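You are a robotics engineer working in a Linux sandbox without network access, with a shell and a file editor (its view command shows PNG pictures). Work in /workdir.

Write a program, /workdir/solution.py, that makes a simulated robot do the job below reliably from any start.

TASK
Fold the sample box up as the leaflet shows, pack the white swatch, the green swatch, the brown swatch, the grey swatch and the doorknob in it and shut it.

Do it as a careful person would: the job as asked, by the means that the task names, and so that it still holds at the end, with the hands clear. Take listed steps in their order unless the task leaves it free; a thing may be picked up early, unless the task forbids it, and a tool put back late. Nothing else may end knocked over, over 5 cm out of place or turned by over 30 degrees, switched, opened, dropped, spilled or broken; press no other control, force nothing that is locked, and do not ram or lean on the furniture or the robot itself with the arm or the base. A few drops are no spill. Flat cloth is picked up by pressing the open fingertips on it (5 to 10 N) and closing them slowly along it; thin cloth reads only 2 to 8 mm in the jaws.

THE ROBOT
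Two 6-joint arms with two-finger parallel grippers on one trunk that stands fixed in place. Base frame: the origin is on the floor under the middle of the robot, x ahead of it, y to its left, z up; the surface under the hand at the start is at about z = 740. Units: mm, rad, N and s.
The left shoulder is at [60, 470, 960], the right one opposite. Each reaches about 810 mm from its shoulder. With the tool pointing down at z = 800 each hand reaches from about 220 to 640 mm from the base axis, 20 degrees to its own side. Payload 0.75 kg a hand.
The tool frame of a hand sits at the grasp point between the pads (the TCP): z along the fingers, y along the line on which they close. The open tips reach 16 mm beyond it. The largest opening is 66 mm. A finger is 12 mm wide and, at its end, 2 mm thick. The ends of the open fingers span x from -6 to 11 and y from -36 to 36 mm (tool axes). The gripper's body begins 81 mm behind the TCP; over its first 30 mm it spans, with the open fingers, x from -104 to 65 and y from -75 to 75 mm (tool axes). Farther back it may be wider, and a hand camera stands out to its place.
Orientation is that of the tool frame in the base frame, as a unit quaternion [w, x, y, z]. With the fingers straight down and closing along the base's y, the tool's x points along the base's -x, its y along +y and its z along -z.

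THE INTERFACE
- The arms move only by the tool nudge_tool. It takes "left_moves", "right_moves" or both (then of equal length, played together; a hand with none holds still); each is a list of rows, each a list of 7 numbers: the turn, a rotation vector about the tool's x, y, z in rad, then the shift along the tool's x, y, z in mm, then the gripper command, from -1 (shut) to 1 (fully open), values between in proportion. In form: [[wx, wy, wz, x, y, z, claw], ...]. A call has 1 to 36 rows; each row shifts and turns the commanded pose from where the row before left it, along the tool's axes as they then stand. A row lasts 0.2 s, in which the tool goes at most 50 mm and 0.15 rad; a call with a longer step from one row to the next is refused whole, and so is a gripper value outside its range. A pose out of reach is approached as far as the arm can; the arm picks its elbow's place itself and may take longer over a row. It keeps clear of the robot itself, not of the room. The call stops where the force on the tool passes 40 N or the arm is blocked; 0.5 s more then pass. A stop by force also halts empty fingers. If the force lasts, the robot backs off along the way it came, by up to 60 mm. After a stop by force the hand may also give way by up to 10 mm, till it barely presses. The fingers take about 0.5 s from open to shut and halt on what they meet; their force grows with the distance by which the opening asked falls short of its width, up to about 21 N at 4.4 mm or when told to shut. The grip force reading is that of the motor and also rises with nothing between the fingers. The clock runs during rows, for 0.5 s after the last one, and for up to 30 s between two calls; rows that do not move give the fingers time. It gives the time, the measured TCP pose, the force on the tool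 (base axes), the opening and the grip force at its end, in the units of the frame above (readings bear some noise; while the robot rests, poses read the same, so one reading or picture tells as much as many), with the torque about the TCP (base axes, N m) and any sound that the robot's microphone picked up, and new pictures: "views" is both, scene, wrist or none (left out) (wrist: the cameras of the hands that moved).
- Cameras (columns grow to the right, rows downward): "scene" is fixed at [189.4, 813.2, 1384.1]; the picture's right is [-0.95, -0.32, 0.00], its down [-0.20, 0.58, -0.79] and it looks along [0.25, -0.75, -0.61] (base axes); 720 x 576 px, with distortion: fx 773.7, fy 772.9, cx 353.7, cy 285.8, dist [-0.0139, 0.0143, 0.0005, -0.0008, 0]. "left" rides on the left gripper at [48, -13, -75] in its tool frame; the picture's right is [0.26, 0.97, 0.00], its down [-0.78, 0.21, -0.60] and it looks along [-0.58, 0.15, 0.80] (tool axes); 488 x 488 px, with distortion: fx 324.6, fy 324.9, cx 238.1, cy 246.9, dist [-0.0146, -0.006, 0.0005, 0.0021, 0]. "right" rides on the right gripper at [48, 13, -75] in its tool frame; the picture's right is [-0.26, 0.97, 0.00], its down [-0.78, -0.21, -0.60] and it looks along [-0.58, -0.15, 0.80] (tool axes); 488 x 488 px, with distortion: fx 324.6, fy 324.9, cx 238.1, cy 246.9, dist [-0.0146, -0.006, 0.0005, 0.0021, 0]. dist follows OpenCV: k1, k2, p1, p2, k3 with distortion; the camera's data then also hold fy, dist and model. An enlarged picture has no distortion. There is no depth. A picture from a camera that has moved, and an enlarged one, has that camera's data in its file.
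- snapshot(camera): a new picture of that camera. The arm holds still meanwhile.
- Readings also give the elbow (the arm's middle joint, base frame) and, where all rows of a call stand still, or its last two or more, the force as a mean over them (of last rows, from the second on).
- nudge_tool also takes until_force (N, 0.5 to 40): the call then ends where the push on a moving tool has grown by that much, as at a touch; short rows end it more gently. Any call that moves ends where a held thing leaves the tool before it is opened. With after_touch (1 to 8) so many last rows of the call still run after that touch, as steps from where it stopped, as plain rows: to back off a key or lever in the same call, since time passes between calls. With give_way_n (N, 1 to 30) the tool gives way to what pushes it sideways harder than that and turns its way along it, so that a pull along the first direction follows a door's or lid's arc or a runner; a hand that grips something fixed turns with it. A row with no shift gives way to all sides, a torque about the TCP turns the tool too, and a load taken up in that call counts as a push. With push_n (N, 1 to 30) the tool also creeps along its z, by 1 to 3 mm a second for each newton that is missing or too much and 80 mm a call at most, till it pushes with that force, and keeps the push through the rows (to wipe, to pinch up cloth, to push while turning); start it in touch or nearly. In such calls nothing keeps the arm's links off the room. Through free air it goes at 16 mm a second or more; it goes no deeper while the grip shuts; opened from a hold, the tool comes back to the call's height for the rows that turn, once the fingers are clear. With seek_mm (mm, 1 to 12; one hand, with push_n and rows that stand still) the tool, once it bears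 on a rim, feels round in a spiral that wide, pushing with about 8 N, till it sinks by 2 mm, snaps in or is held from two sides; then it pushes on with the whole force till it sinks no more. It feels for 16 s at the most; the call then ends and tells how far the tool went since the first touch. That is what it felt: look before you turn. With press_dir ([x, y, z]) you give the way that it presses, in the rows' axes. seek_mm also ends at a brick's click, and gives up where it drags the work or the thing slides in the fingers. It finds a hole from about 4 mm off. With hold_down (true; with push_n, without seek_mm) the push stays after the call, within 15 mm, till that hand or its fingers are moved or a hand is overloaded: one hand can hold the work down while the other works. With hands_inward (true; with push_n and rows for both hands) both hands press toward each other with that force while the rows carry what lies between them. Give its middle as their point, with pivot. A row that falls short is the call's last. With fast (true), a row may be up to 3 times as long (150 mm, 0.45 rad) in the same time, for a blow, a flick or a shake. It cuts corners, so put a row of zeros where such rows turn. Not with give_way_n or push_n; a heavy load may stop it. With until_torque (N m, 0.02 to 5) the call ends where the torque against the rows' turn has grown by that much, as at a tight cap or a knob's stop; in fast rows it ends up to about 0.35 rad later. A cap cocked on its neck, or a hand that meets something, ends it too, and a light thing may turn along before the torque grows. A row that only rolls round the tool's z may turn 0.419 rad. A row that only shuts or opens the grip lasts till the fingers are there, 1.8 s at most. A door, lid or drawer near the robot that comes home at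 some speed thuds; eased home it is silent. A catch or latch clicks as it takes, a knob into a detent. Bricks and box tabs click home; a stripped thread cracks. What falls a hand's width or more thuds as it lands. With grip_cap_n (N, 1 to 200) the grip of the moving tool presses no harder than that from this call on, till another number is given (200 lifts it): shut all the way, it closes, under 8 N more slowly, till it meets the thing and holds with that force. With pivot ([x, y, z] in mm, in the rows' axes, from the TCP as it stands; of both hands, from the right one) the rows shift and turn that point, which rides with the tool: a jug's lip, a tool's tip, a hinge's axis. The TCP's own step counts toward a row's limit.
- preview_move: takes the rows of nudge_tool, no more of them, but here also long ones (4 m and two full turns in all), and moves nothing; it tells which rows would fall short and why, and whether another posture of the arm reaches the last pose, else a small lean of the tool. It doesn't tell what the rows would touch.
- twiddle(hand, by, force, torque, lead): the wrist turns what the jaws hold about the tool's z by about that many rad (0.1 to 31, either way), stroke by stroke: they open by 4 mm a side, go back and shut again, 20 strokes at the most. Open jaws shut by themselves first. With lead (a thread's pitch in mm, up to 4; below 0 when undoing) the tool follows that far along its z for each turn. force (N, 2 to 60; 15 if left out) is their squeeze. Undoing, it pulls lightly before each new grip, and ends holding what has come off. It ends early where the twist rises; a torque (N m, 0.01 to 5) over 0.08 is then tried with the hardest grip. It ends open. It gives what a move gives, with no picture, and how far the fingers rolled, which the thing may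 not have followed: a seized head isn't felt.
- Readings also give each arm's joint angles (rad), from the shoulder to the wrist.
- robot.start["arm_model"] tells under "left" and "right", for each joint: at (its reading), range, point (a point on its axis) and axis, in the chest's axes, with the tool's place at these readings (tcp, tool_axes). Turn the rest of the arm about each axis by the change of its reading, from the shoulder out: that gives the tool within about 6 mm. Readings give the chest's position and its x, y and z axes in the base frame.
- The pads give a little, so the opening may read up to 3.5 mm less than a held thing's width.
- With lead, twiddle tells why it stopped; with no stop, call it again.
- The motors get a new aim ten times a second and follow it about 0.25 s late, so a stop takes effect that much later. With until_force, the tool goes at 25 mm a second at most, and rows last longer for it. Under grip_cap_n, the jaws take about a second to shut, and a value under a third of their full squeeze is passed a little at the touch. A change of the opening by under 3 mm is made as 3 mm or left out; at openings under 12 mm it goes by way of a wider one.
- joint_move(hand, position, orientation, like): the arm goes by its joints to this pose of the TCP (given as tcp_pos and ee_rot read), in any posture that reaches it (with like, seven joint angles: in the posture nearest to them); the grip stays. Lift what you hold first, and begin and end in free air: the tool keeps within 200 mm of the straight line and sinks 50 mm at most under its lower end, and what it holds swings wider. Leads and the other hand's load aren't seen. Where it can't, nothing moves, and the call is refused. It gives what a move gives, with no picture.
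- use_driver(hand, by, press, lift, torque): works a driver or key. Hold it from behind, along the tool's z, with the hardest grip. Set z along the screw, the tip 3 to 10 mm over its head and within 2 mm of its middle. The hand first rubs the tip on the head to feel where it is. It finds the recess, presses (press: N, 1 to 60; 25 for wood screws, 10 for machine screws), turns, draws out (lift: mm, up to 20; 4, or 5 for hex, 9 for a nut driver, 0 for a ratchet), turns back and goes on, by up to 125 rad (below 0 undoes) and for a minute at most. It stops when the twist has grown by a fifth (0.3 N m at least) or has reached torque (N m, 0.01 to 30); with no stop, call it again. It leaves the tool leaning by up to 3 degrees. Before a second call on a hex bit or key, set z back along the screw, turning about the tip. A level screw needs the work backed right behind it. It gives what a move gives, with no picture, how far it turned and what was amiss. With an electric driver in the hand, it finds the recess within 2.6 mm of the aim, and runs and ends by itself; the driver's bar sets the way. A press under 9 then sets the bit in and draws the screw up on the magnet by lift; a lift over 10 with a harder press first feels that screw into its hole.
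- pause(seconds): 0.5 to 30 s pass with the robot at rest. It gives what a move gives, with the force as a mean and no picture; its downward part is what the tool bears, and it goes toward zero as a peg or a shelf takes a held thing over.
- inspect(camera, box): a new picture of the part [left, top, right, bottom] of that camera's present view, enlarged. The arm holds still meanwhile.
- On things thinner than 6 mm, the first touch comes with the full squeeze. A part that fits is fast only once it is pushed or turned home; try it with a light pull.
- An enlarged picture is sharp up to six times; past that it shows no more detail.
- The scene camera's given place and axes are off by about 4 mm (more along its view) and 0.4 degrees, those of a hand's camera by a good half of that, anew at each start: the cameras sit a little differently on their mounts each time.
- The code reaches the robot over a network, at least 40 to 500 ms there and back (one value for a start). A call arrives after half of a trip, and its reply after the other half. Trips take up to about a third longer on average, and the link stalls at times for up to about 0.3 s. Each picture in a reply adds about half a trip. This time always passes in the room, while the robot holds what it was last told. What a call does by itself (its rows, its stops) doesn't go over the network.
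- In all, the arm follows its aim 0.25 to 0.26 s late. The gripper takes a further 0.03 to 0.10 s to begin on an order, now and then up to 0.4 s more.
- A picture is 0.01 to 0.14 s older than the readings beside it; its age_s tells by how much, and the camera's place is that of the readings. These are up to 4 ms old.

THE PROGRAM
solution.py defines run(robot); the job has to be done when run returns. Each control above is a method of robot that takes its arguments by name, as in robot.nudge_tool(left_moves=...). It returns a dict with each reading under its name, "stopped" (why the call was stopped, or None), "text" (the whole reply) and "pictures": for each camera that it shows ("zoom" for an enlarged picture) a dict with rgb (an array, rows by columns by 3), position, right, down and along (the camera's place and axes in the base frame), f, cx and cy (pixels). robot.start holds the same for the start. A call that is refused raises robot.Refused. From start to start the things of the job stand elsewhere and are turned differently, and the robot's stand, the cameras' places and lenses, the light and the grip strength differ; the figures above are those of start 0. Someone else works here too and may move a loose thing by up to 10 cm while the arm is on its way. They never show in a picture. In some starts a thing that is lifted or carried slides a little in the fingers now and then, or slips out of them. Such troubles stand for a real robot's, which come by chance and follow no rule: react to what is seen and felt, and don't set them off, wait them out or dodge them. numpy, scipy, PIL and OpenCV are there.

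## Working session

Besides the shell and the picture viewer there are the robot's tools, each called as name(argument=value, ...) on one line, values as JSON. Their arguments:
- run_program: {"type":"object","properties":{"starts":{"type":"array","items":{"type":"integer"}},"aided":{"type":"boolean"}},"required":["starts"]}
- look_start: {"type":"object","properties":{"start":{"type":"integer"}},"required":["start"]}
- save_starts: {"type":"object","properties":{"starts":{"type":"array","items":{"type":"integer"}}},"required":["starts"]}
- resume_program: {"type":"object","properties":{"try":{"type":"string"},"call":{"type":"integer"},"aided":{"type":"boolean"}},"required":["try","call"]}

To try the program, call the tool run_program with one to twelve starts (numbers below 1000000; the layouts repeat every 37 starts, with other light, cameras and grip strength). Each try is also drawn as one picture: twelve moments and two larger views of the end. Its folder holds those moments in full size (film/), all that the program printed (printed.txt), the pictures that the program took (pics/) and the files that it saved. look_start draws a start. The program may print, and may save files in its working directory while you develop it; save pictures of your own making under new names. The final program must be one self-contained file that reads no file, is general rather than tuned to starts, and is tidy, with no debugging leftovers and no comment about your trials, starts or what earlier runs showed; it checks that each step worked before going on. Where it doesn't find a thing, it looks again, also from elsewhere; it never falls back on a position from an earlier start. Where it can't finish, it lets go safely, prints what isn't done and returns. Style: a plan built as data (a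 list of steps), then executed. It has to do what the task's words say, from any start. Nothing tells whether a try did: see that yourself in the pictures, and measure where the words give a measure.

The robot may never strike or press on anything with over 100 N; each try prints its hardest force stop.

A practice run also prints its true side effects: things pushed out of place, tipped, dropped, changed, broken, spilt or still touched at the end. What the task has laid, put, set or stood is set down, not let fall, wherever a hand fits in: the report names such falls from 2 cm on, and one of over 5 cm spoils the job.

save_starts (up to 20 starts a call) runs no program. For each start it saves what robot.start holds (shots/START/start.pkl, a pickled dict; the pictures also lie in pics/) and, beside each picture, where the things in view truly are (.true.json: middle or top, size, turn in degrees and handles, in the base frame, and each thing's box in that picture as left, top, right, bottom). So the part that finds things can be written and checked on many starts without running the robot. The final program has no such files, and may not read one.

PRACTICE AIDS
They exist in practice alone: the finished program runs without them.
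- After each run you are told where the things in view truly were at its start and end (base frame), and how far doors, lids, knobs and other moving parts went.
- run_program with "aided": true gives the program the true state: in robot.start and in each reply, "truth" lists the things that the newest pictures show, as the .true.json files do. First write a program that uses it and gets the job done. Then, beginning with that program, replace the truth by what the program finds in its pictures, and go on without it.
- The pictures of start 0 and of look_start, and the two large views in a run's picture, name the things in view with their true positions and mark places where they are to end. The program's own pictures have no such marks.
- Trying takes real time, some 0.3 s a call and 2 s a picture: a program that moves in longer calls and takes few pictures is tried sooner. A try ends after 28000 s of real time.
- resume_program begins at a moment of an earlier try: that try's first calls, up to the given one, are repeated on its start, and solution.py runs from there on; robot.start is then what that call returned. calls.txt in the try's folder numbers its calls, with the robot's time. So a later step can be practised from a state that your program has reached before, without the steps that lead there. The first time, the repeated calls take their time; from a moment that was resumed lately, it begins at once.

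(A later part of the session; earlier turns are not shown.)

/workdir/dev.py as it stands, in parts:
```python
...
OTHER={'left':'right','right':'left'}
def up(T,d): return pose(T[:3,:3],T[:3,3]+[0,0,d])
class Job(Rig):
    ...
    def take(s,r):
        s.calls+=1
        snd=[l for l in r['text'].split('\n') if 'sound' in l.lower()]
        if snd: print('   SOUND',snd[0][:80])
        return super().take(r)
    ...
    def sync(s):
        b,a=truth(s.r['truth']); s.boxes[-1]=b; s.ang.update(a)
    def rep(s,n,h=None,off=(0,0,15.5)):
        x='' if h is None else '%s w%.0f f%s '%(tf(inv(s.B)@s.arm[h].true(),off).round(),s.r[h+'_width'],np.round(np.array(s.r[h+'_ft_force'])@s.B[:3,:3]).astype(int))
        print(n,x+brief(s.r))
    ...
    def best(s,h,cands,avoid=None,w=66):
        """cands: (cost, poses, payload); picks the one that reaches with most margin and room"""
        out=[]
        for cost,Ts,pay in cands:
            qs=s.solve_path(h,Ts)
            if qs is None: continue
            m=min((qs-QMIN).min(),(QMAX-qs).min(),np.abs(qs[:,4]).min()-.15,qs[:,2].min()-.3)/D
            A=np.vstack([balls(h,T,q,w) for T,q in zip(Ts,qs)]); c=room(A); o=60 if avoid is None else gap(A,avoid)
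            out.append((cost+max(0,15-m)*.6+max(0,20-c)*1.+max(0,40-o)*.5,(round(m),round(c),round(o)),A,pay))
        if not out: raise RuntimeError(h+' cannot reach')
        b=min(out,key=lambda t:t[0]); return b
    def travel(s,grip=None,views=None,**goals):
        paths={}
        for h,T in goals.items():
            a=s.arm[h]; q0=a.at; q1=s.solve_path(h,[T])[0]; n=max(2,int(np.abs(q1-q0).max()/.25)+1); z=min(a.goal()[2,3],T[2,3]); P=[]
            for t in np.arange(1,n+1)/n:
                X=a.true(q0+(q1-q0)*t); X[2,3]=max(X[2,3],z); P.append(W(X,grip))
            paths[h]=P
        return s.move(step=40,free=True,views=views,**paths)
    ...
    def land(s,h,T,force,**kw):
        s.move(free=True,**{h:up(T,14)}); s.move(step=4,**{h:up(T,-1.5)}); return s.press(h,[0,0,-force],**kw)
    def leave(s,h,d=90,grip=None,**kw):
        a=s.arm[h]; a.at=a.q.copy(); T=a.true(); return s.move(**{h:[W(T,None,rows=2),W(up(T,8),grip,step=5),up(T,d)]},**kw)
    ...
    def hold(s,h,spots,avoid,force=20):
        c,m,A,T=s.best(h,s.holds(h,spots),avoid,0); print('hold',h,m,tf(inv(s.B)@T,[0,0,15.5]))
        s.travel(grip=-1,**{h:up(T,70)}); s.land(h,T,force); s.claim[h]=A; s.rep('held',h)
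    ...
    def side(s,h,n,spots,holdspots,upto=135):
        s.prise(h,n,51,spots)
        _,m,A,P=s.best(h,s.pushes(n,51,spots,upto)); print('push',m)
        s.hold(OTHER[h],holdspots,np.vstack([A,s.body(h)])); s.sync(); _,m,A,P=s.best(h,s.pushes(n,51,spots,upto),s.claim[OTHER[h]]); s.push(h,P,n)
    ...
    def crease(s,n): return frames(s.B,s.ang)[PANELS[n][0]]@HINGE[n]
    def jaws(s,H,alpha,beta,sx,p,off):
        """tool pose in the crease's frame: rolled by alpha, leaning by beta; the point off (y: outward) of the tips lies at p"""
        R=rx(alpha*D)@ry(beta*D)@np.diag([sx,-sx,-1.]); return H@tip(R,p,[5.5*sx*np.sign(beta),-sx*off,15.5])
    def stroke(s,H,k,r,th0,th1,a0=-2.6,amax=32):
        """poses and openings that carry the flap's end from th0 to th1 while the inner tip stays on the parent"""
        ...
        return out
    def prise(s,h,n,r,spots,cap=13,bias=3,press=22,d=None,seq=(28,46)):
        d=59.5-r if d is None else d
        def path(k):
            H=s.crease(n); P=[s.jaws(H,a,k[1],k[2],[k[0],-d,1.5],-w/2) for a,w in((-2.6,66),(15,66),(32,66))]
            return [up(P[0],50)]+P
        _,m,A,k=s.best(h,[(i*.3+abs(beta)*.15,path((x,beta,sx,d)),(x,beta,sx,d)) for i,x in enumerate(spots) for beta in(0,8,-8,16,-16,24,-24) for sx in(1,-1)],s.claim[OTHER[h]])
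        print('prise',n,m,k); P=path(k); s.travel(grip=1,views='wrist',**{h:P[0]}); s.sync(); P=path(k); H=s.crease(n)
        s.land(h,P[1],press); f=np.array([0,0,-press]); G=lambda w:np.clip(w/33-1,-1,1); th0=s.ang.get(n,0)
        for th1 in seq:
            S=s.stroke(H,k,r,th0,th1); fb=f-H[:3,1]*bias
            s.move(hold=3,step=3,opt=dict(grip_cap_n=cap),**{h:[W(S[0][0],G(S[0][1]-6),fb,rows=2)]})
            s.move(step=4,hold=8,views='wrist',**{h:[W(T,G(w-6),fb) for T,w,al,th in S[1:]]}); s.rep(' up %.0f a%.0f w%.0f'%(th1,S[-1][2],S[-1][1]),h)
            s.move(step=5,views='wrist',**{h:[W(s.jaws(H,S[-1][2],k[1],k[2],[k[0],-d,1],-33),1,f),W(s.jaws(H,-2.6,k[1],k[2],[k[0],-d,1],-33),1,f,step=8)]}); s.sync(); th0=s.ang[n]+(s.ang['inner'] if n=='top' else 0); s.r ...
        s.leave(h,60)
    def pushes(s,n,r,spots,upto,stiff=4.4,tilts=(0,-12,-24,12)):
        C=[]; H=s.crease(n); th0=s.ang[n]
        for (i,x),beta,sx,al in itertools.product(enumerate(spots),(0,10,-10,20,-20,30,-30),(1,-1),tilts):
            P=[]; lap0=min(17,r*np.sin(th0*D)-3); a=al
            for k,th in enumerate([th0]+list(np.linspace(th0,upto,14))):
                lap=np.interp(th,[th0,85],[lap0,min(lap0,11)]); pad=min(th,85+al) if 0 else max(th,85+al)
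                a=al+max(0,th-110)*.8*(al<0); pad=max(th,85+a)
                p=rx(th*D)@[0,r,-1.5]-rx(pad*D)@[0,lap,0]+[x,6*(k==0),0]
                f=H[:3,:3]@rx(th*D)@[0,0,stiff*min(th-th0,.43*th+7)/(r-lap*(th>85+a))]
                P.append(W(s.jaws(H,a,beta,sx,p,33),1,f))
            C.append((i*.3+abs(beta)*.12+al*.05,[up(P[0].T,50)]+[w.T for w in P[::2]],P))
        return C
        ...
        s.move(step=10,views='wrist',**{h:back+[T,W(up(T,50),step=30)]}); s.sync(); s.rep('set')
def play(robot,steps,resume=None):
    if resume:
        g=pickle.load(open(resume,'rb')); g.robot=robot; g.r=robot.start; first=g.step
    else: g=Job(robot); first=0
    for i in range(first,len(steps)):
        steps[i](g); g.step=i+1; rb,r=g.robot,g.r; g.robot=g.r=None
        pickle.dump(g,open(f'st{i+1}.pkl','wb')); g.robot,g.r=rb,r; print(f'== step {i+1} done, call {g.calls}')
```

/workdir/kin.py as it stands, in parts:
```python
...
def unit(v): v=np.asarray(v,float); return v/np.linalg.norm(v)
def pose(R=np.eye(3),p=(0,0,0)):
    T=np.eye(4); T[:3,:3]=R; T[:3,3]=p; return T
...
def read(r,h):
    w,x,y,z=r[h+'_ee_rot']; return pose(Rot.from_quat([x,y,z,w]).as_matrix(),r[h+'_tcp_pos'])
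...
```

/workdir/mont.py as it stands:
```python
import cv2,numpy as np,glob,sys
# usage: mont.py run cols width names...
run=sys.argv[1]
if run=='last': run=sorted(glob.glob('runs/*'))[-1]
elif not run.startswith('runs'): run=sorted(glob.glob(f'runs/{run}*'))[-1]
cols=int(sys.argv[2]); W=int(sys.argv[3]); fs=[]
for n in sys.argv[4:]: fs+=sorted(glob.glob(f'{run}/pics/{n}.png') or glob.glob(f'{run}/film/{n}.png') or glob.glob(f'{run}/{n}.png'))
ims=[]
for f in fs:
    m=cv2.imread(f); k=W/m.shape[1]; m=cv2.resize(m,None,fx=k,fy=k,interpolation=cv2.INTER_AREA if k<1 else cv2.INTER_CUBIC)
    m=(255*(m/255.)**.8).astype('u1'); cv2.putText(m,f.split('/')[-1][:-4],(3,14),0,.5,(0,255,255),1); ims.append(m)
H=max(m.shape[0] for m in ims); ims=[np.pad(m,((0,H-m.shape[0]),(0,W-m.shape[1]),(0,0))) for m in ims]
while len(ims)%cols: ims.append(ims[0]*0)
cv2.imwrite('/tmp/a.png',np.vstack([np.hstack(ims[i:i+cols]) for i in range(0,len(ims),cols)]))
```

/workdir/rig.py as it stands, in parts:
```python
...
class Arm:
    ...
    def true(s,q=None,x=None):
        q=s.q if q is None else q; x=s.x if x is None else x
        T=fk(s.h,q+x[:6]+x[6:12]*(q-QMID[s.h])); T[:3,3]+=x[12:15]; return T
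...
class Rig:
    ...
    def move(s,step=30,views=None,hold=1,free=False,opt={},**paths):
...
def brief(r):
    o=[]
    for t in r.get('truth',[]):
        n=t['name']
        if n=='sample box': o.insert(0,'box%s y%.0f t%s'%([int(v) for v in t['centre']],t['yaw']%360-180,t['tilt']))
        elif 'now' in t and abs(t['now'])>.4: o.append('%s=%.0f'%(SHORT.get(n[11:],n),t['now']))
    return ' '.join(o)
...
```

resume_program(try="015_start0", call=11, aided=true)

```text
start 0: the program ran to its end; ended at 169 s after 47 calls; force stops 0; side effects: sample box is still touched; picture: runs/019_start0/film.png
truly, at the start (base frame, mm): sample box middle [403.0, 48.0, 741.0], turned 162.0 degrees; white swatch middle [587.0, 275.0, 749.0], turned 50.0 degrees; sample box inside top [402.0, 47.0, 743.0], turned 162.0 degrees; green swatch middle [374.0, 354.0, 749.0], turned -99.0 degrees; brown swatch middle [550.0, 411.0, 749.0], turned 48.0 degrees; grey swatch middle [320.0, -428.0, 749.0], turned -66.0 degrees; doorknob middle [465.0, -490.0, 751.0], turned -36.0 degrees; sample box back wall middle [367.0, -63.0, 741.0], turned to -0.0 degrees (shut 90.0, open 0.0); sample box right front ear middle [313.0, 200.0, 741.0], turned to -0.0 degrees (shut 90.0, open 0.0); sample box lid middle [333.0, -170.0, 741.0], turned to 0.0 degrees (shut 90.0, open 0.0); sample box right side middle [277.0, 89.0, 741.0], turned to 0.0 degrees (shut 90.0, open 0.0); sample box right back ear middle [241.0, -23.0, 741.0], turned to 0.0 degrees (shut 90.0, open 0.0); sample box right lid wing middle [216.0, -136.0, 741.0], turned to 0.0 degrees (shut 90.0, open 0.0); sample box front wall middle [439.0, 160.0, 741.0], turned to -0.0 degrees (shut 90.0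, open 0.0); sample box wall top middle [447.0, 187.0, 741.0], turned to -0.0 degrees (shut 90.0, open 0.0); sample box inner wall middle [456.0, 214.0, 741.0], turned to -0.0 degrees (shut 90.0, open 0.0)
truly, at the end (base frame, mm): sample box middle [396.0, 52.0, 741.0], turned -179.0 degrees; white swatch middle [587.0, 275.0, 749.0], turned 50.0 degrees; sample box inside top [396.0, 50.0, 743.0], turned -179.0 degrees; green swatch middle [374.0, 354.0, 749.0], turned -99.0 degrees; brown swatch middle [550.0, 411.0, 749.0], turned 48.0 degrees; sample box back wall middle [398.0, -65.0, 741.0], turned to 0.0 degrees (shut 90.0, open 0.0); sample box right back ear middle [287.0, -67.0, 766.0], turned to -0.9 degrees (shut 90.0, open 0.0); sample box right side middle [285.0, 50.0, 767.0], turned to 79.6 degrees (shut 90.0, open 0.0); sample box left front ear middle [526.0, 172.0, 742.0], turned to 0.1 degrees (shut 90.0, open 0.0); sample box left side middle [528.0, 54.0, 742.0], turned to 0.0 degrees (shut 90.0, open 0.0); sample box left back ear middle [530.0, -62.0, 742.0], turned to 1.1 degrees (shut 90.0, open 0.0); sample box lid middle [400.0, -177.0, 741.0], turned to -0.0 degrees (shut 90.0, open 0.0); sample box front wall middle [394.0, 169.0, 742.0], turned to 0.0 degrees (shut 90.0, open 0.0); sample box wall top middle [393.0, 198.0, 742.0], turned to -0.0 degrees (shut 90.0, open 0.0); sample box inner wall middle [393.0, 226.0, 742.0], turned to -0.0 degrees (shut 90.0, open 0.0); sample box right lid wing middle [278.0, -183.0, 742.0], turned to 0.1 degrees (shut 90.0, open 0.0)
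truly, parts that move: sample box back wall turns from 90 (shut) to 0 (open) degrees: -0 at the start, -0.2 to -0 on the way, 0 at the end; sample box right front ear turns from 90 (shut) to 0 (open) degrees: -0 at the start, -4.6 to -0 on the way, -0.9 at the end; sample box lid turns from 90 (shut) to 0 (open) degrees: 0 at the start, 0 to 0.2 on the way, -0 at the end; sample box right side turns from 90 (shut) to 0 (open) degrees: 0 at the start, 0 to 136.8 on the way, 79.6 at the end; sample box right back ear turns from 90 (shut) to 0 (open) degrees: 0 at the start, -4.5 to 0 on the way, -0.9 at the end; sample box right lid wing turns from 90 (shut) to 0 (open) degrees: 0 at the start, 0 to 0.1 on the way, 0.1 at the end; sample box front wall turns from 90 (shut) to 0 (open) degrees: -0 at the start, -0 to -0 on the way, 0 at the end; sample box wall top turns from 90 (shut) to 0 (open) degrees: -0 at the start, -0 to -0 on the way, -0 at the end
prise near side (19, 22, 60) (20, 0, 1, 8.5)
 up 28 a21 w58 [-127.   21.   11.] w56 f[-14   8  23] box[402, 49, 741] y-18 t0 nS=27
 set [-132.   21.   -0.] w66 f[ 7 -5  9] box[403, 48, 741] y-18 t0 nS=9
 up 46 a29 w55 [-123.   21.   14.] w53 f[-15   8  24] box[403, 48, 741] y-17 t0 nS=45
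 set [-132.   21.   -0.] w65 f[ 8 -6  7] box[405, 47, 742] y-17 t0 nS=20
push (15, 25, 60)
hold right (28, 34, 54) [   0. -200.    4.]
held [   1. -199.    7.] w0 f[ 1  5 22] box[405, 47, 742] y-17 t0 nS=20
pushed [-40.  40.  12.] w66 f[-13   5  10] box[413, 43, 741] y-19 t0 nS=136 nFE=-2 nBE=-2
  lag [-0.5  1.1 -0.2]
 held box[413, 43, 741] y-19 t0 nS=137 nFE=-5 nBE=-4
set box[413, 43, 742] y-19 t0 nS=80 nFE=-1 nBE=-1 fBE=1
== step 2 done, call 33
shift (33, 27, 60)
pinched [-111.   -1.   25.] w2 f[-6  5  2] box[412, 42, 742] y-19 t0 nS=80 nBE=-1 nFE=-1
moved [-114.  -31.   26.] w2 f[-7  7  2] box[405, 49, 743] y-1 t0 nS=80 nBE=-1 nFE=-1
shifted box[405, 49, 742] y-1 t0 nS=80 nBE=-1 nFE=-1
== step 3 done, call 38
prise far side (8, 22, 60) (-60, -16, 1, 8.5)
 up 28 a21 w58 [119.  59.  10.] w50 f[ 9 -3 10] box[399, 50, 742] y0 t0 fBE=1 nS=80 nFE=-1
 set [135.  55.  -2.] w64 f[-17  12  24] box[398, 50, 742] y1 t0 fBE=1 nS=80 nFE=-1
 up 46 a32 w56 [126.  58.  13.] w48 f[ 4 -3 11] box[396, 50, 742] y1 t0 fBE=1 nFE=-1 nS=80
 set [142.  53.  -2.] w65 f[-4  3 20] box[394, 50, 742] y1 t0 fBE=1 nS=80 nFE=-1
push (15, 33, 60)
hold right (16, 34, 40) [  0. -60.   4.]
held [ -0. -60.   7.] w0 f[ 0 -2 22] box[396, 52, 741] y1 t0 nBE=-1 nS=80 fBE=1
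pushed [28. 52. 37.] w66 f[ 9 -7 -4] box[396, 52, 741] y1 t0 nBE=-1 nS=80 fBE=1 nFE=-1
  lag [-2.8  8.4  5.2]
 held box[396, 52, 741] y1 t0 nBE=-1 nS=80 fBE=1 nFE=-1
set box[396, 52, 741] y1 t0 nBE=-1 nS=80 fBE=1
== step 4 done, call 58
```

```bash
cd /workdir && ls runs/019_start0/pics | grep png | tr '\n' ' '; python3 mont.py last 3 488 $(ls runs/019_start0/pics | grep png | sed 's/.png//' | tail -9 | head -6)
```

```text
018_left.png 025_left.png 026_left.png 029_left.png 031_left.png 041_left.png 045_left.png 049_left.png 054_left.png 056_left.png 062_left.png 064_left.png 066_left.png 068_left.png 077_left.png 080_left.png 
```

View /tmp/a.png

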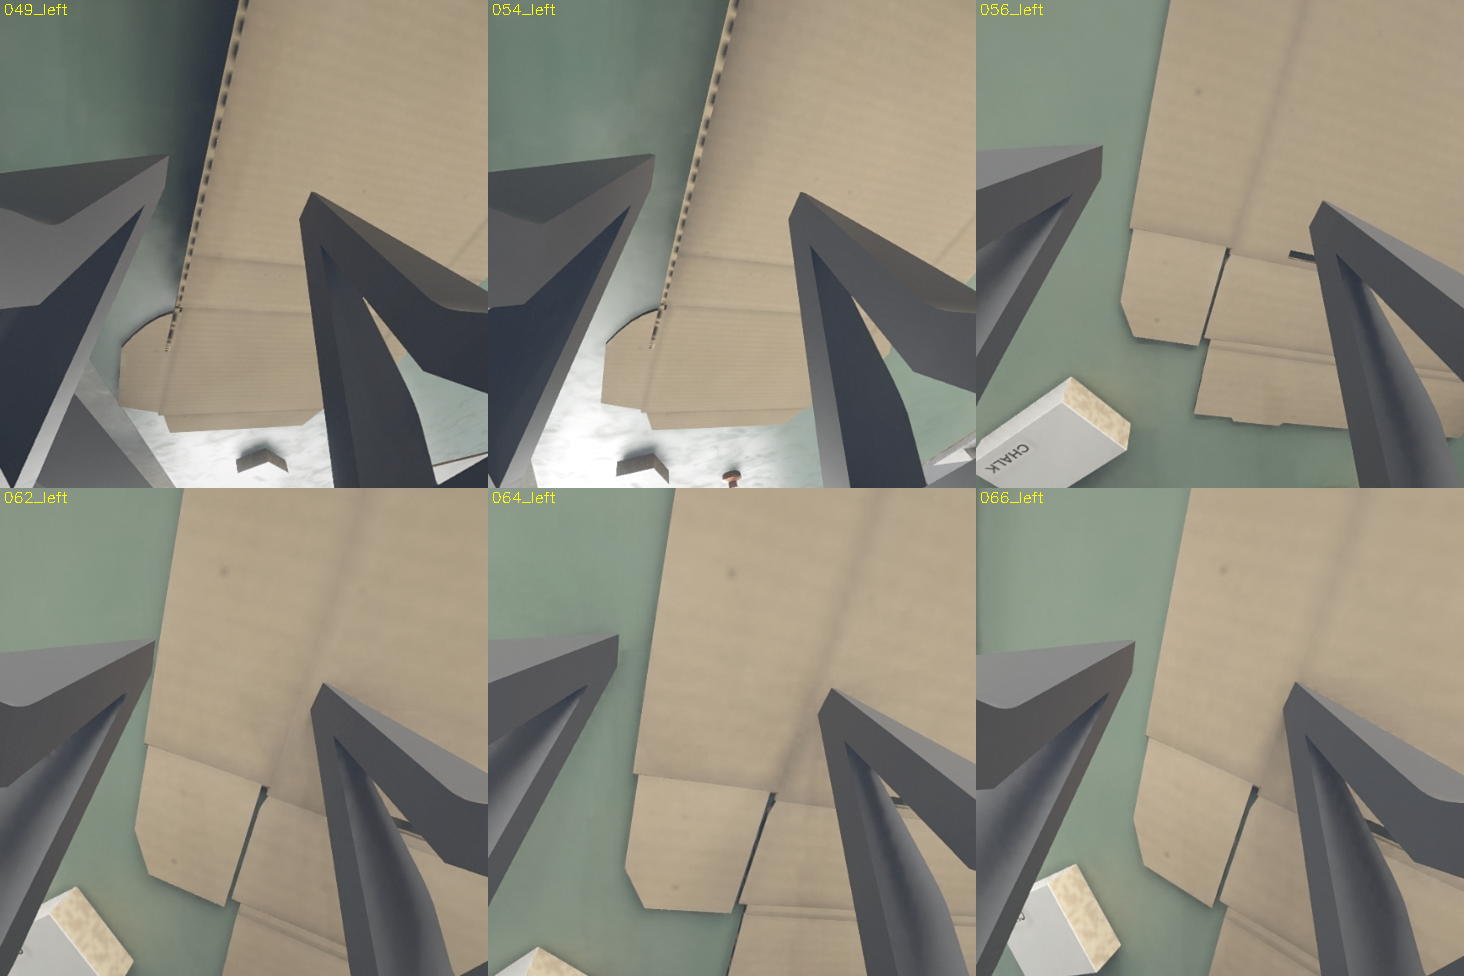

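```bash
cd /workdir
cat > solution.py <<'EOF'
import sys; sys.path.insert(0,'/workdir')
from dev import *
def test(s):
    h='left'; n='far side'; r=51; d=8.5; G=lambda w:np.clip(w/33-1,-1,1)
    for k,a0,press,bias in [((-60,-16,1,d),-2.6,22,3),((-60,-16,1,d),-3.8,22,0),((-70,-8,1,d),-3.4,18,0)]:
        H=s.crease(n); s.travel(grip=1,views='wrist',**{h:up(s.jaws(H,a0,k[1],k[2],[k[0],-d,1.5],-33),40)}); s.sync(); H=s.crease(n)
        def rep(t):
            T=inv(H)@s.arm[h].true(); w=s.r[h+'_width']; c=5.5*k[2]*np.sign(k[1])
            print(t,'in',tf(T,[c,k[2]*w/2,15.5])+[0,0,1.5],'out',tf(T,[c,-k[2]*w/2,15.5])+[0,0,1.5],'w',w,s.r[h+'_finger_force'],'f',np.array(s.r[h+'_ft_force'])@H[:3,:3],'m%.2f'%(np.array(s.r[h+'_moment'])@H[:3,0]),brief(s.r))
        T=s.jaws(H,a0,k[1],k[2],[k[0],-d,1.5],-33)
        s.move(free=True,**{h:up(T,14)}); rep('above'); s.move(step=4,**{h:up(T,-1.5)}); rep('down'); s.press(h,[0,0,-press]); rep('press')
        f=np.array([0,0,-press]); fb=f-H[:3,1]*bias
        S=s.stroke(H,k,r,0,28,a0=a0)
        s.move(hold=3,step=3,opt=dict(grip_cap_n=13),**{h:[W(S[0][0],G(S[0][1]-6),fb,rows=2)]}); rep('shut')
        for T,w,al,th in S[1:3]: s.move(step=4,views='wrist',**{h:W(T,G(w-6),fb)}); rep(round(th))
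        s.move(step=5,**{h:[W(None,1,f,rows=3)]}); s.leave(h,40)
def run(robot):
    play(robot,[0,0,0,test],'/workdir/runs/019_start0/st3.pkl')
EOF
```

```text
(no output)
```

resume_program(try="019_start0", call=38, aided=true)

```text
start 0: the program ran to its end; ended at 157 s after 27 calls; force stops 0; side effects: none; picture: runs/020_start0/film.png
truly, at the start (base frame, mm): sample box middle [403.0, 48.0, 741.0], turned 162.0 degrees; white swatch middle [587.0, 275.0, 749.0], turned 50.0 degrees; sample box inside top [402.0, 47.0, 743.0], turned 162.0 degrees; green swatch middle [374.0, 354.0, 749.0], turned -99.0 degrees; brown swatch middle [550.0, 411.0, 749.0], turned 48.0 degrees; grey swatch middle [320.0, -428.0, 749.0], turned -66.0 degrees; doorknob middle [465.0, -490.0, 751.0], turned -36.0 degrees; sample box back wall middle [367.0, -63.0, 741.0], turned to -0.0 degrees (shut 90.0, open 0.0); sample box right front ear middle [313.0, 200.0, 741.0], turned to -0.0 degrees (shut 90.0, open 0.0); sample box lid middle [333.0, -170.0, 741.0], turned to 0.0 degrees (shut 90.0, open 0.0); sample box right side middle [277.0, 89.0, 741.0], turned to 0.0 degrees (shut 90.0, open 0.0); sample box right back ear middle [241.0, -23.0, 741.0], turned to 0.0 degrees (shut 90.0, open 0.0); sample box right lid wing middle [216.0, -136.0, 741.0], turned to 0.0 degrees (shut 90.0, open 0.0); sample box front wall middle [439.0, 160.0, 741.0], turned to -0.0 degrees (shut 90.0, open 0.0); sample box wall top middle [447.0, 187.0, 741.0], turned to -0.0 degrees (shut 90.0, open 0.0); sample box inner wall middle [456.0, 214.0, 741.0], turned to -0.0 degrees (shut 90.0, open 0.0)
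truly, at the end (base frame, mm): sample box middle [386.0, 53.0, 742.0], turned -177.0 degrees; white swatch middle [587.0, 275.0, 749.0], turned 50.0 degrees; sample box inside top [386.0, 51.0, 743.0], turned -177.0 degrees; green swatch middle [374.0, 354.0, 749.0], turned -99.0 degrees; brown swatch middle [550.0, 411.0, 749.0], turned 48.0 degrees; grey swatch middle [320.0, -428.0, 749.0], turned -66.0 degrees; doorknob middle [465.0, -490.0, 751.0], turned -36.0 degrees; sample box left front ear middle [512.0, 177.0, 742.0], turned to 0.1 degrees (shut 90.0, open 0.0); sample box left side middle [518.0, 59.0, 742.0], turned to 1.3 degrees (shut 90.0, open 0.0); sample box front wall middle [380.0, 170.0, 742.0], turned to 0.0 degrees (shut 90.0, open 0.0); sample box wall top middle [378.0, 199.0, 742.0], turned to -0.0 degrees (shut 90.0, open 0.0); sample box inner wall middle [377.0, 227.0, 742.0], turned to -0.0 degrees (shut 90.0, open 0.0); sample box back wall middle [392.0, -65.0, 741.0], turned to -0.0 degrees (shut 90.0, open 0.0); sample box right front ear middle [268.0, 164.0, 767.0], turned to -0.9 degrees (shut 90.0, open 0.0); sample box right side middle [275.0, 47.0, 767.0], turned to 79.7 degrees (shut 90.0, open 0.0); sample box lid flap middle [403.0, -284.0, 742.0], turned to 0.0 degrees (shut 90.0, open 0.0)
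truly, parts that move: sample box back wall turns from 90 (shut) to 0 (open) degrees: -0 at the start, -0.2 to -0 on the way, -0 at the end; sample box right front ear turns from 90 (shut) to 0 (open) degrees: -0 at the start, -4.6 to -0 on the way, -0.9 at the end; sample box lid turns from 90 (shut) to 0 (open) degrees: 0 at the start, 0 to 0.2 on the way, 0.2 at the end; sample box right side turns from 90 (shut) to 0 (open) degrees: 0 at the start, 0 to 136.8 on the way, 79.7 at the end; sample box right back ear turns from 90 (shut) to 0 (open) degrees: 0 at the start, -4.5 to 0 on the way, -0.9 at the end; sample box right lid wing turns from 90 (shut) to 0 (open) degrees: 0 at the start, 0 to 0.1 on the way, 0.1 at the end; sample box front wall turns from 90 (shut) to 0 (open) degrees: -0 at the start, -0 to -0 on the way, 0 at the end; sample box wall top turns from 90 (shut) to 0 (open) degrees: -0 at the start, -0 to -0 on the way, -0 at the end
above in [-60.7 -12.3  13.4] out [-60.9  53.4   9.6] w 65.8 0.0 f [-6.9 -9.5  3.3] m-0.08 box[405, 49, 742] y-1 t0 fBE=1 nS=80 nFE=-1
down in [-58.7  -8.4   2. ] out [-58.6  57.3  -0.8] w 65.8 0.0 f [ -7.9 -14.4   3. ] m-0.08 box[405, 49, 742] y-1 t0 fBE=1 nS=80 nFE=-1
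press in [-59.4  -8.3  -2.3] out [-59.6  56.9  -5.2] w 65.3 0.1 f [ 1.1  1.6 18.4] m0.12 box[405, 49, 741] y-1 t0 fBE=1 nS=80 nFE=-1
shut in [-61.5  -8.   -1.8] out [-61.7  47.3  -4.6] w 55.4 5.0 f [ 7.5 15.3  8.5] m-0.06 box[402, 50, 742] y0 t0 fBE=1 nS=80 nFE=-1
7 in [-63.2  -9.8  -2. ] out [-63.5  44.7   0.2] w 54.5 2.5 f [ 6.6 13.3  8.8] m-0.47 box[400, 50, 741] y0 t0 fS=5 fBE=1 nS=80 nFE=-1
14 in [-63.8 -10.5  -1.4] out [-63.8  41.2   5.8] w 52.2 0.0 f [ 3.3 10.   9.9] m-0.33 box[399, 51, 742] y0 t0 fBE=1 nS=80 nFE=-1
above in [-59.1  -8.3  18.4] out [-58.6  57.4  14. ] w 65.8 0.0 f [ 8.9 15.6 -4.3] m-0.07 box[397, 50, 742] y1 t0 fBE=1 nS=80 nFE=-1
down in [-58.2  -8.    0.6] out [-58.2  57.7  -3.8] w 65.8 0.0 f [-1.9 -3.1  2. ] m-0.05 box[397, 50, 742] y1 t0 fBE=1 nS=80 nFE=-1
press in [-58.4  -7.4  -0.7] out [-58.3  57.6  -4.9] w 65.1 0.0 f [-3.4 -4.6 21.7] m0.84 box[397, 50, 742] y1 t0 fBE=1 nS=80 nFE=-1
shut in [-60.7  -3.9  -1.6] out [-60.5  50.3  -4.6] w 54.3 1.0 f [ 9.1 14.5  6.7] m0.21 box[395, 51, 742] y1 t0 fBE=1 nS=80 nFE=-1
7 in [-62.5  -6.   -1.6] out [-62.8  46.7  -0.2] w 52.7 0.0 f [ 6.7 11.9  8.4] m-0.33 box[394, 52, 742] y1 t0 fS=1 fBE=1 nS=80 nFE=-1
14 in [-62.9  -6.3  -1.3] out [-63.4  45.4   5.5] w 52.2 0.0 f [ 6.8 10.4  8.4] m-0.31 box[393, 52, 742] y1 t0 fS=1 fBE=1 nS=80 nFE=-1
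above in [-69.8  -8.1  18.2] out [-70.   57.6  14.6] w 65.8 0.1 f [10.7 15.4 -3.9] m-0.03 box[391, 52, 742] y2 t0 fS=1 fBE=1 nFE=-1 nS=80
down in [-70.3  -9.    0.2] out [-70.1  56.7  -4. ] w 65.8 0.1 f [ -7.7 -10.2   3.1] m-0.07 box[391, 52, 742] y2 t0 fS=1 fBE=1 nFE=-1 nS=80
press in [-70.7  -8.2  -0.4] out [-70.1  56.8  -4.3] w 65.1 0.0 f [ 3.2  5.6 19.8] m0.60 box[391, 52, 742] y2 t0 fS=1 fBE=1 nFE=-1 nS=80
shut in [-71.7  -3.6  -1.3] out [-71.7  49.9  -4.1] w 53.6 1.1 f [ 8.8 13.2  6.4] m0.01 box[390, 52, 742] y2 t0 fS=0 fBE=1 nFE=-1 nS=80
7 in [-73.4  -5.7  -1.2] out [-73.8  47.    0.5] w 52.7 0.0 f [ 6.4 10.7  6.5] m-0.32 box[388, 53, 742] y2 t0 fS=1 fBE=1 nFE=-1 nS=80
14 in [-73.3  -5.7  -0.7] out [-73.7  46.    6.6] w 52.2 0.1 f [ 7.5 10.4  6.2] m-0.25 box[388, 53, 742] y2 t0 fS=1 fBE=1 nFE=-1 nS=80
== step 4 done, call 65
```

```bash
cd /workdir && python3 - <<'EOF'
s=open('dev.py').read()
a=s.index("        s.land(h,P[1],press); f=np.array"); b=s.index("    def pushes(s")
s=s[:a]+'''        s.land(h,P[1],press); f=np.array([0,0,-press]); G=lambda w:np.clip(w/33-1,-1,1); th0=s.ang.get(n,0)+(s.ang['inner'] if n=='top' else 0); a0=-2.6; arm=s.arm[h]
        def seat():
            p=tf(inv(H)@arm.true(),[5.5*k[2]*np.sign(k[1]),k[2]*33,15.5]); return H@pose(p=[p[0]-k[0],0,p[2]-1]),-p[1]
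        for i in range(3):
            m=np.array(s.r[h+'_moment'])@H[:3,0]/(press*.033); H2,d2=seat(); print('  bal %.2f d %.1f dz %.1f'%(m,d2,H2[2,3]-H[2,3]))
            if -.7<m<.05: break
            a0+=np.clip((m+.3)*.9,-.8,1); s.move(**{h:W(s.jaws(H2,a0,k[1],k[2],[k[0],-d2,1],-33),1,f,rows=2)})
        H,d=seat(); k=(*k[:3],d)
        for th1 in seq:
            S=s.stroke(H,k,r,th0,th1,a0); fb=f-H[:3,1]*bias
            s.move(hold=3,step=3,opt=dict(grip_cap_n=cap),**{h:[W(S[0][0],G(S[0][1]-10),fb,rows=2)]}); s.rep(' shut g%.0f'%s.r[h+'_finger_force'],h)
            s.move(step=4,hold=8,views='wrist',**{h:[W(T,G(w-10),fb) for T,w,al,th in S[1:]]}); s.rep(' up %.0f a%.0f w%.0f'%(th1,S[-1][2],S[-1][1]),h)
            s.move(step=5,views='wrist',**{h:[W(s.jaws(H,S[-1][2],k[1],k[2],[k[0],-d,1],-33),1,f),W(s.jaws(H,a0,k[1],k[2],[k[0],-d,1],-33),1,f,step=8)]}); s.sync(); th0=s.ang[n]+(s.ang['inner'] if n=='top' else 0); s.rep(' set',h)
        s.leave(h,60)
'''+s[b:]
s=s.replace("s.move(step=4,**{h:up(T,-1.5)}); return s.press(h,[0,0,-force],**kw)","s.move(step=4,**{h:up(T,-1)}); s.press(h,[0,0,-10]); return s.press(h,[0,0,-force],**kw)")
s=s.replace("cap=13,bias=3,press=22","cap=12,bias=2,press=25")
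s=s.replace("np.abs(qs[:,4]).min()-.15,qs[:,2].min()-.3)/D","np.abs(qs[:,4]).min()-.15,(qs[:,2].min()-.35)/2)/D")
s=s.replace("def play(",'''def ear(s,h,n,upto=135,wait=5):
    H=s.crease(n); th0=s.ang.get(n,0); up_=np.sign(H[2,0]); C=[]
    for beta,sx,ph in itertools.product((0,10,-10,20,-20),(1,-1),(0,25,50)):
        P=[]
        for k,th in enumerate([th0]+list(np.linspace(th0,upto,14))):
            turn=np.clip(th,ph,upto-ph); E=H@pose(rx(th*D)); nrm=(H@pose(rx(turn*D)))[:3,2]; nrm=unit(nrm*[1,1,0])
            R=aim(DOWN,np.cross(nrm,DOWN)*sx); rad=unit((H[:3,3]-SHOULDER[h])*[1,1,0]); R=rv(np.cross(DOWN,rad)*beta*D)@R
            p=tf(E,[up_*(106.5+20),36,-1.5-7*(k==0)]); sg=-np.sign(R[:,1]@nrm)
            pad=np.array([[x,sg*y,z] for x,y,z in((6,33,15.5),(-5,33,15.5),(14,35.8,-16),(-17,35.8,-16))]); out=((pad-[0,sg*33,15.5])@R.T@E[:3,2]).max()
            P.append(W(tip(R,p-E[:3,2]*out,[0,sg*33,15.5]),1,E[:3,2]*1.2*min(th-th0,.43*th+7)/36))
        C.append((abs(beta)*.2+ph*.1,[up(P[0].T,60)]+[w.T for w in P[::2]],P))
    return C
def ear_go(s,h,n,wait=5):
    s.sync(); _,m,A,P=s.best(h,ear(s,h,n),s.claim[OTHER[h]]); print('ear',n,m)
    s.travel(grip=1,**{h:up(P[0].T,60)}); s.move(free=True,step=15,**{h:P[0]}); s.move(step=10,views='wrist',**{h:P[1:]}); s.rep('pushed',h); s.take(s.robot.pause(seconds=wait))
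    back=[W(w.T,1) for w in P[-3:6:-2]]
    s.move(step=14,views='wrist',**{h:back+[W(up(back[-1].T,60),step=30)]}); s.sync(); s.rep('set')
def play(''')
open('dev.py','w').write(s)
EOF
cat > solution.py <<'EOF'
import sys; sys.path.insert(0,'/workdir')
from dev import *
HS=[(0,-60),(0,-120),(0,-160),(0,-200)]
def run(robot):
    play(robot,[0,0,0,lambda g:g.side('left','far side',[-40,-60,-70],HS),lambda g:(ear_go(g,'left','near front ear'),ear_go(g,'left','far front ear'))],'/workdir/runs/019_start0/st3.pkl')
EOF
```

```text
(no output)
```

resume_program(try="019_start0", call=38, aided=true)

```text
start 0: the program ran to its end; ended at 220 s after 33 calls; force stops 1, the hardest at 40 N; side effects: sample box is still touched; picture: runs/021_start0/film.png
truly, at the start (base frame, mm): sample box middle [403.0, 48.0, 741.0], turned 162.0 degrees; white swatch middle [587.0, 275.0, 749.0], turned 50.0 degrees; sample box inside top [402.0, 47.0, 743.0], turned 162.0 degrees; green swatch middle [374.0, 354.0, 749.0], turned -99.0 degrees; brown swatch middle [550.0, 411.0, 749.0], turned 48.0 degrees; grey swatch middle [320.0, -428.0, 749.0], turned -66.0 degrees; doorknob middle [465.0, -490.0, 751.0], turned -36.0 degrees; sample box back wall middle [367.0, -63.0, 741.0], turned to -0.0 degrees (shut 90.0, open 0.0); sample box right front ear middle [313.0, 200.0, 741.0], turned to -0.0 degrees (shut 90.0, open 0.0); sample box lid middle [333.0, -170.0, 741.0], turned to 0.0 degrees (shut 90.0, open 0.0); sample box right side middle [277.0, 89.0, 741.0], turned to 0.0 degrees (shut 90.0, open 0.0); sample box right back ear middle [241.0, -23.0, 741.0], turned to 0.0 degrees (shut 90.0, open 0.0); sample box right lid wing middle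 [216.0, -136.0, 741.0], turned to 0.0 degrees (shut 90.0, open 0.0); sample box front wall middle [439.0, 160.0, 741.0], turned to -0.0 degrees (shut 90.0, open 0.0); sample box wall top middle [447.0, 187.0, 741.0], turned to -0.0 degrees (shut 90.0, open 0.0); sample box inner wall middle [456.0, 214.0, 741.0], turned to -0.0 degrees (shut 90.0, open 0.0)
truly, at the end (base frame, mm): sample box middle [402.0, 49.0, 741.0], turned 180.0 degrees; white swatch middle [587.0, 275.0, 749.0], turned 50.0 degrees; sample box inside top [402.0, 48.0, 743.0], turned 180.0 degrees; green swatch middle [374.0, 354.0, 749.0], turned -99.0 degrees; brown swatch middle [550.0, 411.0, 749.0], turned 48.0 degrees; sample box back wall middle [402.0, -68.0, 741.0], turned to -0.0 degrees (shut 90.0, open 0.0); sample box right back ear middle [284.0, -67.0, 764.0], turned to -0.9 degrees (shut 90.0, open 0.0); sample box right side middle [285.0, 50.0, 765.0], turned to 64.4 degrees (shut 90.0, open 0.0); sample box left front ear middle [535.0, 166.0, 743.0], turned to -0.2 degrees (shut 90.0, open 0.0); sample box left back ear middle [534.0, -68.0, 744.0], turned to 1.1 degrees (shut 90.0, open 0.0); sample box left side middle [535.0, 49.0, 743.0], turned to 3.6 degrees (shut 90.0, open 0.0); sample box lid middle [401.0, -180.0, 741.0], turned to 0.0 degrees (shut 90.0, open 0.0); sample box front wall middle [403.0, 167.0, 742.0], turned to 0.1 degrees (shut 90.0, open 0.0); sample box right front ear middle [311.0, 146.0, 777.0], turned to 73.8 degrees (shut 90.0, open 0.0); sample box wall top middle [403.0, 196.0, 742.0], turned to -0.0 degrees (shut 90.0, open 0.0); sample box inner wall middle [403.0, 224.0, 742.0], turned to -0.0 degrees (shut 90.0, open 0.0)
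truly, parts that move: sample box back wall turns from 90 (shut) to 0 (open) degrees: -0 at the start, -0.1 to -0 on the way, -0 at the end; sample box right front ear turns from 90 (shut) to 0 (open) degrees: -0 at the start, -0.9 to 127.3 on the way, 73.8 at the end; sample box lid turns from 90 (shut) to 0 (open) degrees: 0 at the start, 0 to 0 on the way, 0 at the end; sample box right side turns from 90 (shut) to 0 (open) degrees: 0 at the start, 0 to 79.7 on the way, 64.4 at the end; sample box right back ear turns from 90 (shut) to 0 (open) degrees: 0 at the start, -0.9 to 0 on the way, -0.9 at the end; sample box right lid wing turns from 90 (shut) to 0 (open) degrees: 0 at the start, 0 to 0.1 on the way, 0.1 at the end; sample box front wall turns from 90 (shut) to 0 (open) degrees: -0 at the start, -0 to 0.1 on the way, 0.1 at the end; sample box wall top turns from 90 (shut) to 0 (open) degrees: -0 at the start, -0 to -0 on the way, -0 at the end
prise far side (8, 22, 60) (-60, -16, 1, 8.5)
  bal 0.84 d 8.8 dz -4.8
  bal -0.64 d 9.2 dz -4.8
 shut g12 [127.  56.  -1.] w59 f[13 -7 15] box[404, 49, 742] y0 t0 fS=1 fBE=1 nS=80 nFE=-1
 up 28 a21 w59 [121.  57.   9.] w49 f[ 9 -6 16] box[402, 49, 742] y0 t0 fBE=1 nS=80 nFE=-1
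 set [134.  55.  -2.] w66 f[-16  11  29] box[400, 49, 742] y1 t0 fBE=1 nS=80
 shut g11 [132.  55.  -2.] w55 f[ 9 -4 16] box[402, 49, 742] y0 t0 fBE=1 nS=80 nFE=-1
 up 46 a32 w56 [124.  54.  14.] w46 f[ 4 -3 16] box[400, 49, 742] y1 t0 fS=5 fBE=1 nS=80 nFE=-1
 set [138.  55.  -2.] w66 f[-9  7 27] box[398, 49, 742] y1 t0 fS=5 fBE=1 nS=80
push (15, 33, 60)
hold right (16, 34, 40) [ -0. -60.   4.]
held [  1. -60.   7.] w0 f[ 0  2 23] box[399, 50, 741] y1 t0 fS=5 nS=80 fBE=1
pushed [29. 53. 34.] w66 f[ 9 -7 -4] box[399, 51, 741] y1 t0 nS=80 fS=5 fBE=1 nFE=-1
  lag [-1.7  9.7  5.4]
 held box[399, 51, 741] y1 t0 nS=80 fS=5 fBE=1 nFE=-1
set box[399, 51, 741] y1 t0 nS=80 fS=5 fBE=1
== step 4 done, call 61
ear near front ear (11, 28, 13)
pushed [-106.   40.   29.] w66 f[ 6 -7 -3] box[399, 51, 741] y1 t0 nFE=127 nS=45 fBE=1 fS=5
set box[399, 51, 741] y1 t0 nFE=74 nS=64 nBE=-1 fBE=1 fS=5
ear far front ear (15, -8, 9)
STOP stopped in row 5 (left hand): the force on the tool passed its limit at 40 N (the readings are from after the 
pushed [125.  27.  46.] w66 f[-12  11   2] box[402, 49, 741] y0 t0 fS=4 nS=64 fBE=1 nFE=74
set box[402, 49, 741] y0 t0 nS=64 fBE=1 fS=4 nFE=74
== step 5 done, call 71
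```

```bash
cd /workdir; ls; wc -l *.py
```

```text
__pycache__
boxm.py
cal1.pkl
cal1.py
cal2.pkl
cal2.py
cal3.py
cal4.py
cal5.py
dev.py
fr.py
fr2.py
fr3.py
fr4.py
fr5.py
fv.py
geo.py
kin.py
lay.py
mont.py
pics
plat.py
rect.py
rig.py
rig0.py
runs
shots
solution.py
start0
t1.py
top.py
vis.py
   44 boxm.py
   19 cal1.py
   21 cal2.py
   21 cal3.py
   12 cal4.py
   17 cal5.py
  152 dev.py
   20 fr.py
   18 fr2.py
    8 fr3.py
   23 fr4.py
   39 fr5.py
   17 fv.py
   19 geo.py
   51 kin.py
    8 lay.py
   14 mont.py
    8 plat.py
    9 rect.py
  136 rig.py
   18 rig0.py
    5 solution.py
   10 t1.py
   15 top.py
   43 vis.py
  747 total
```

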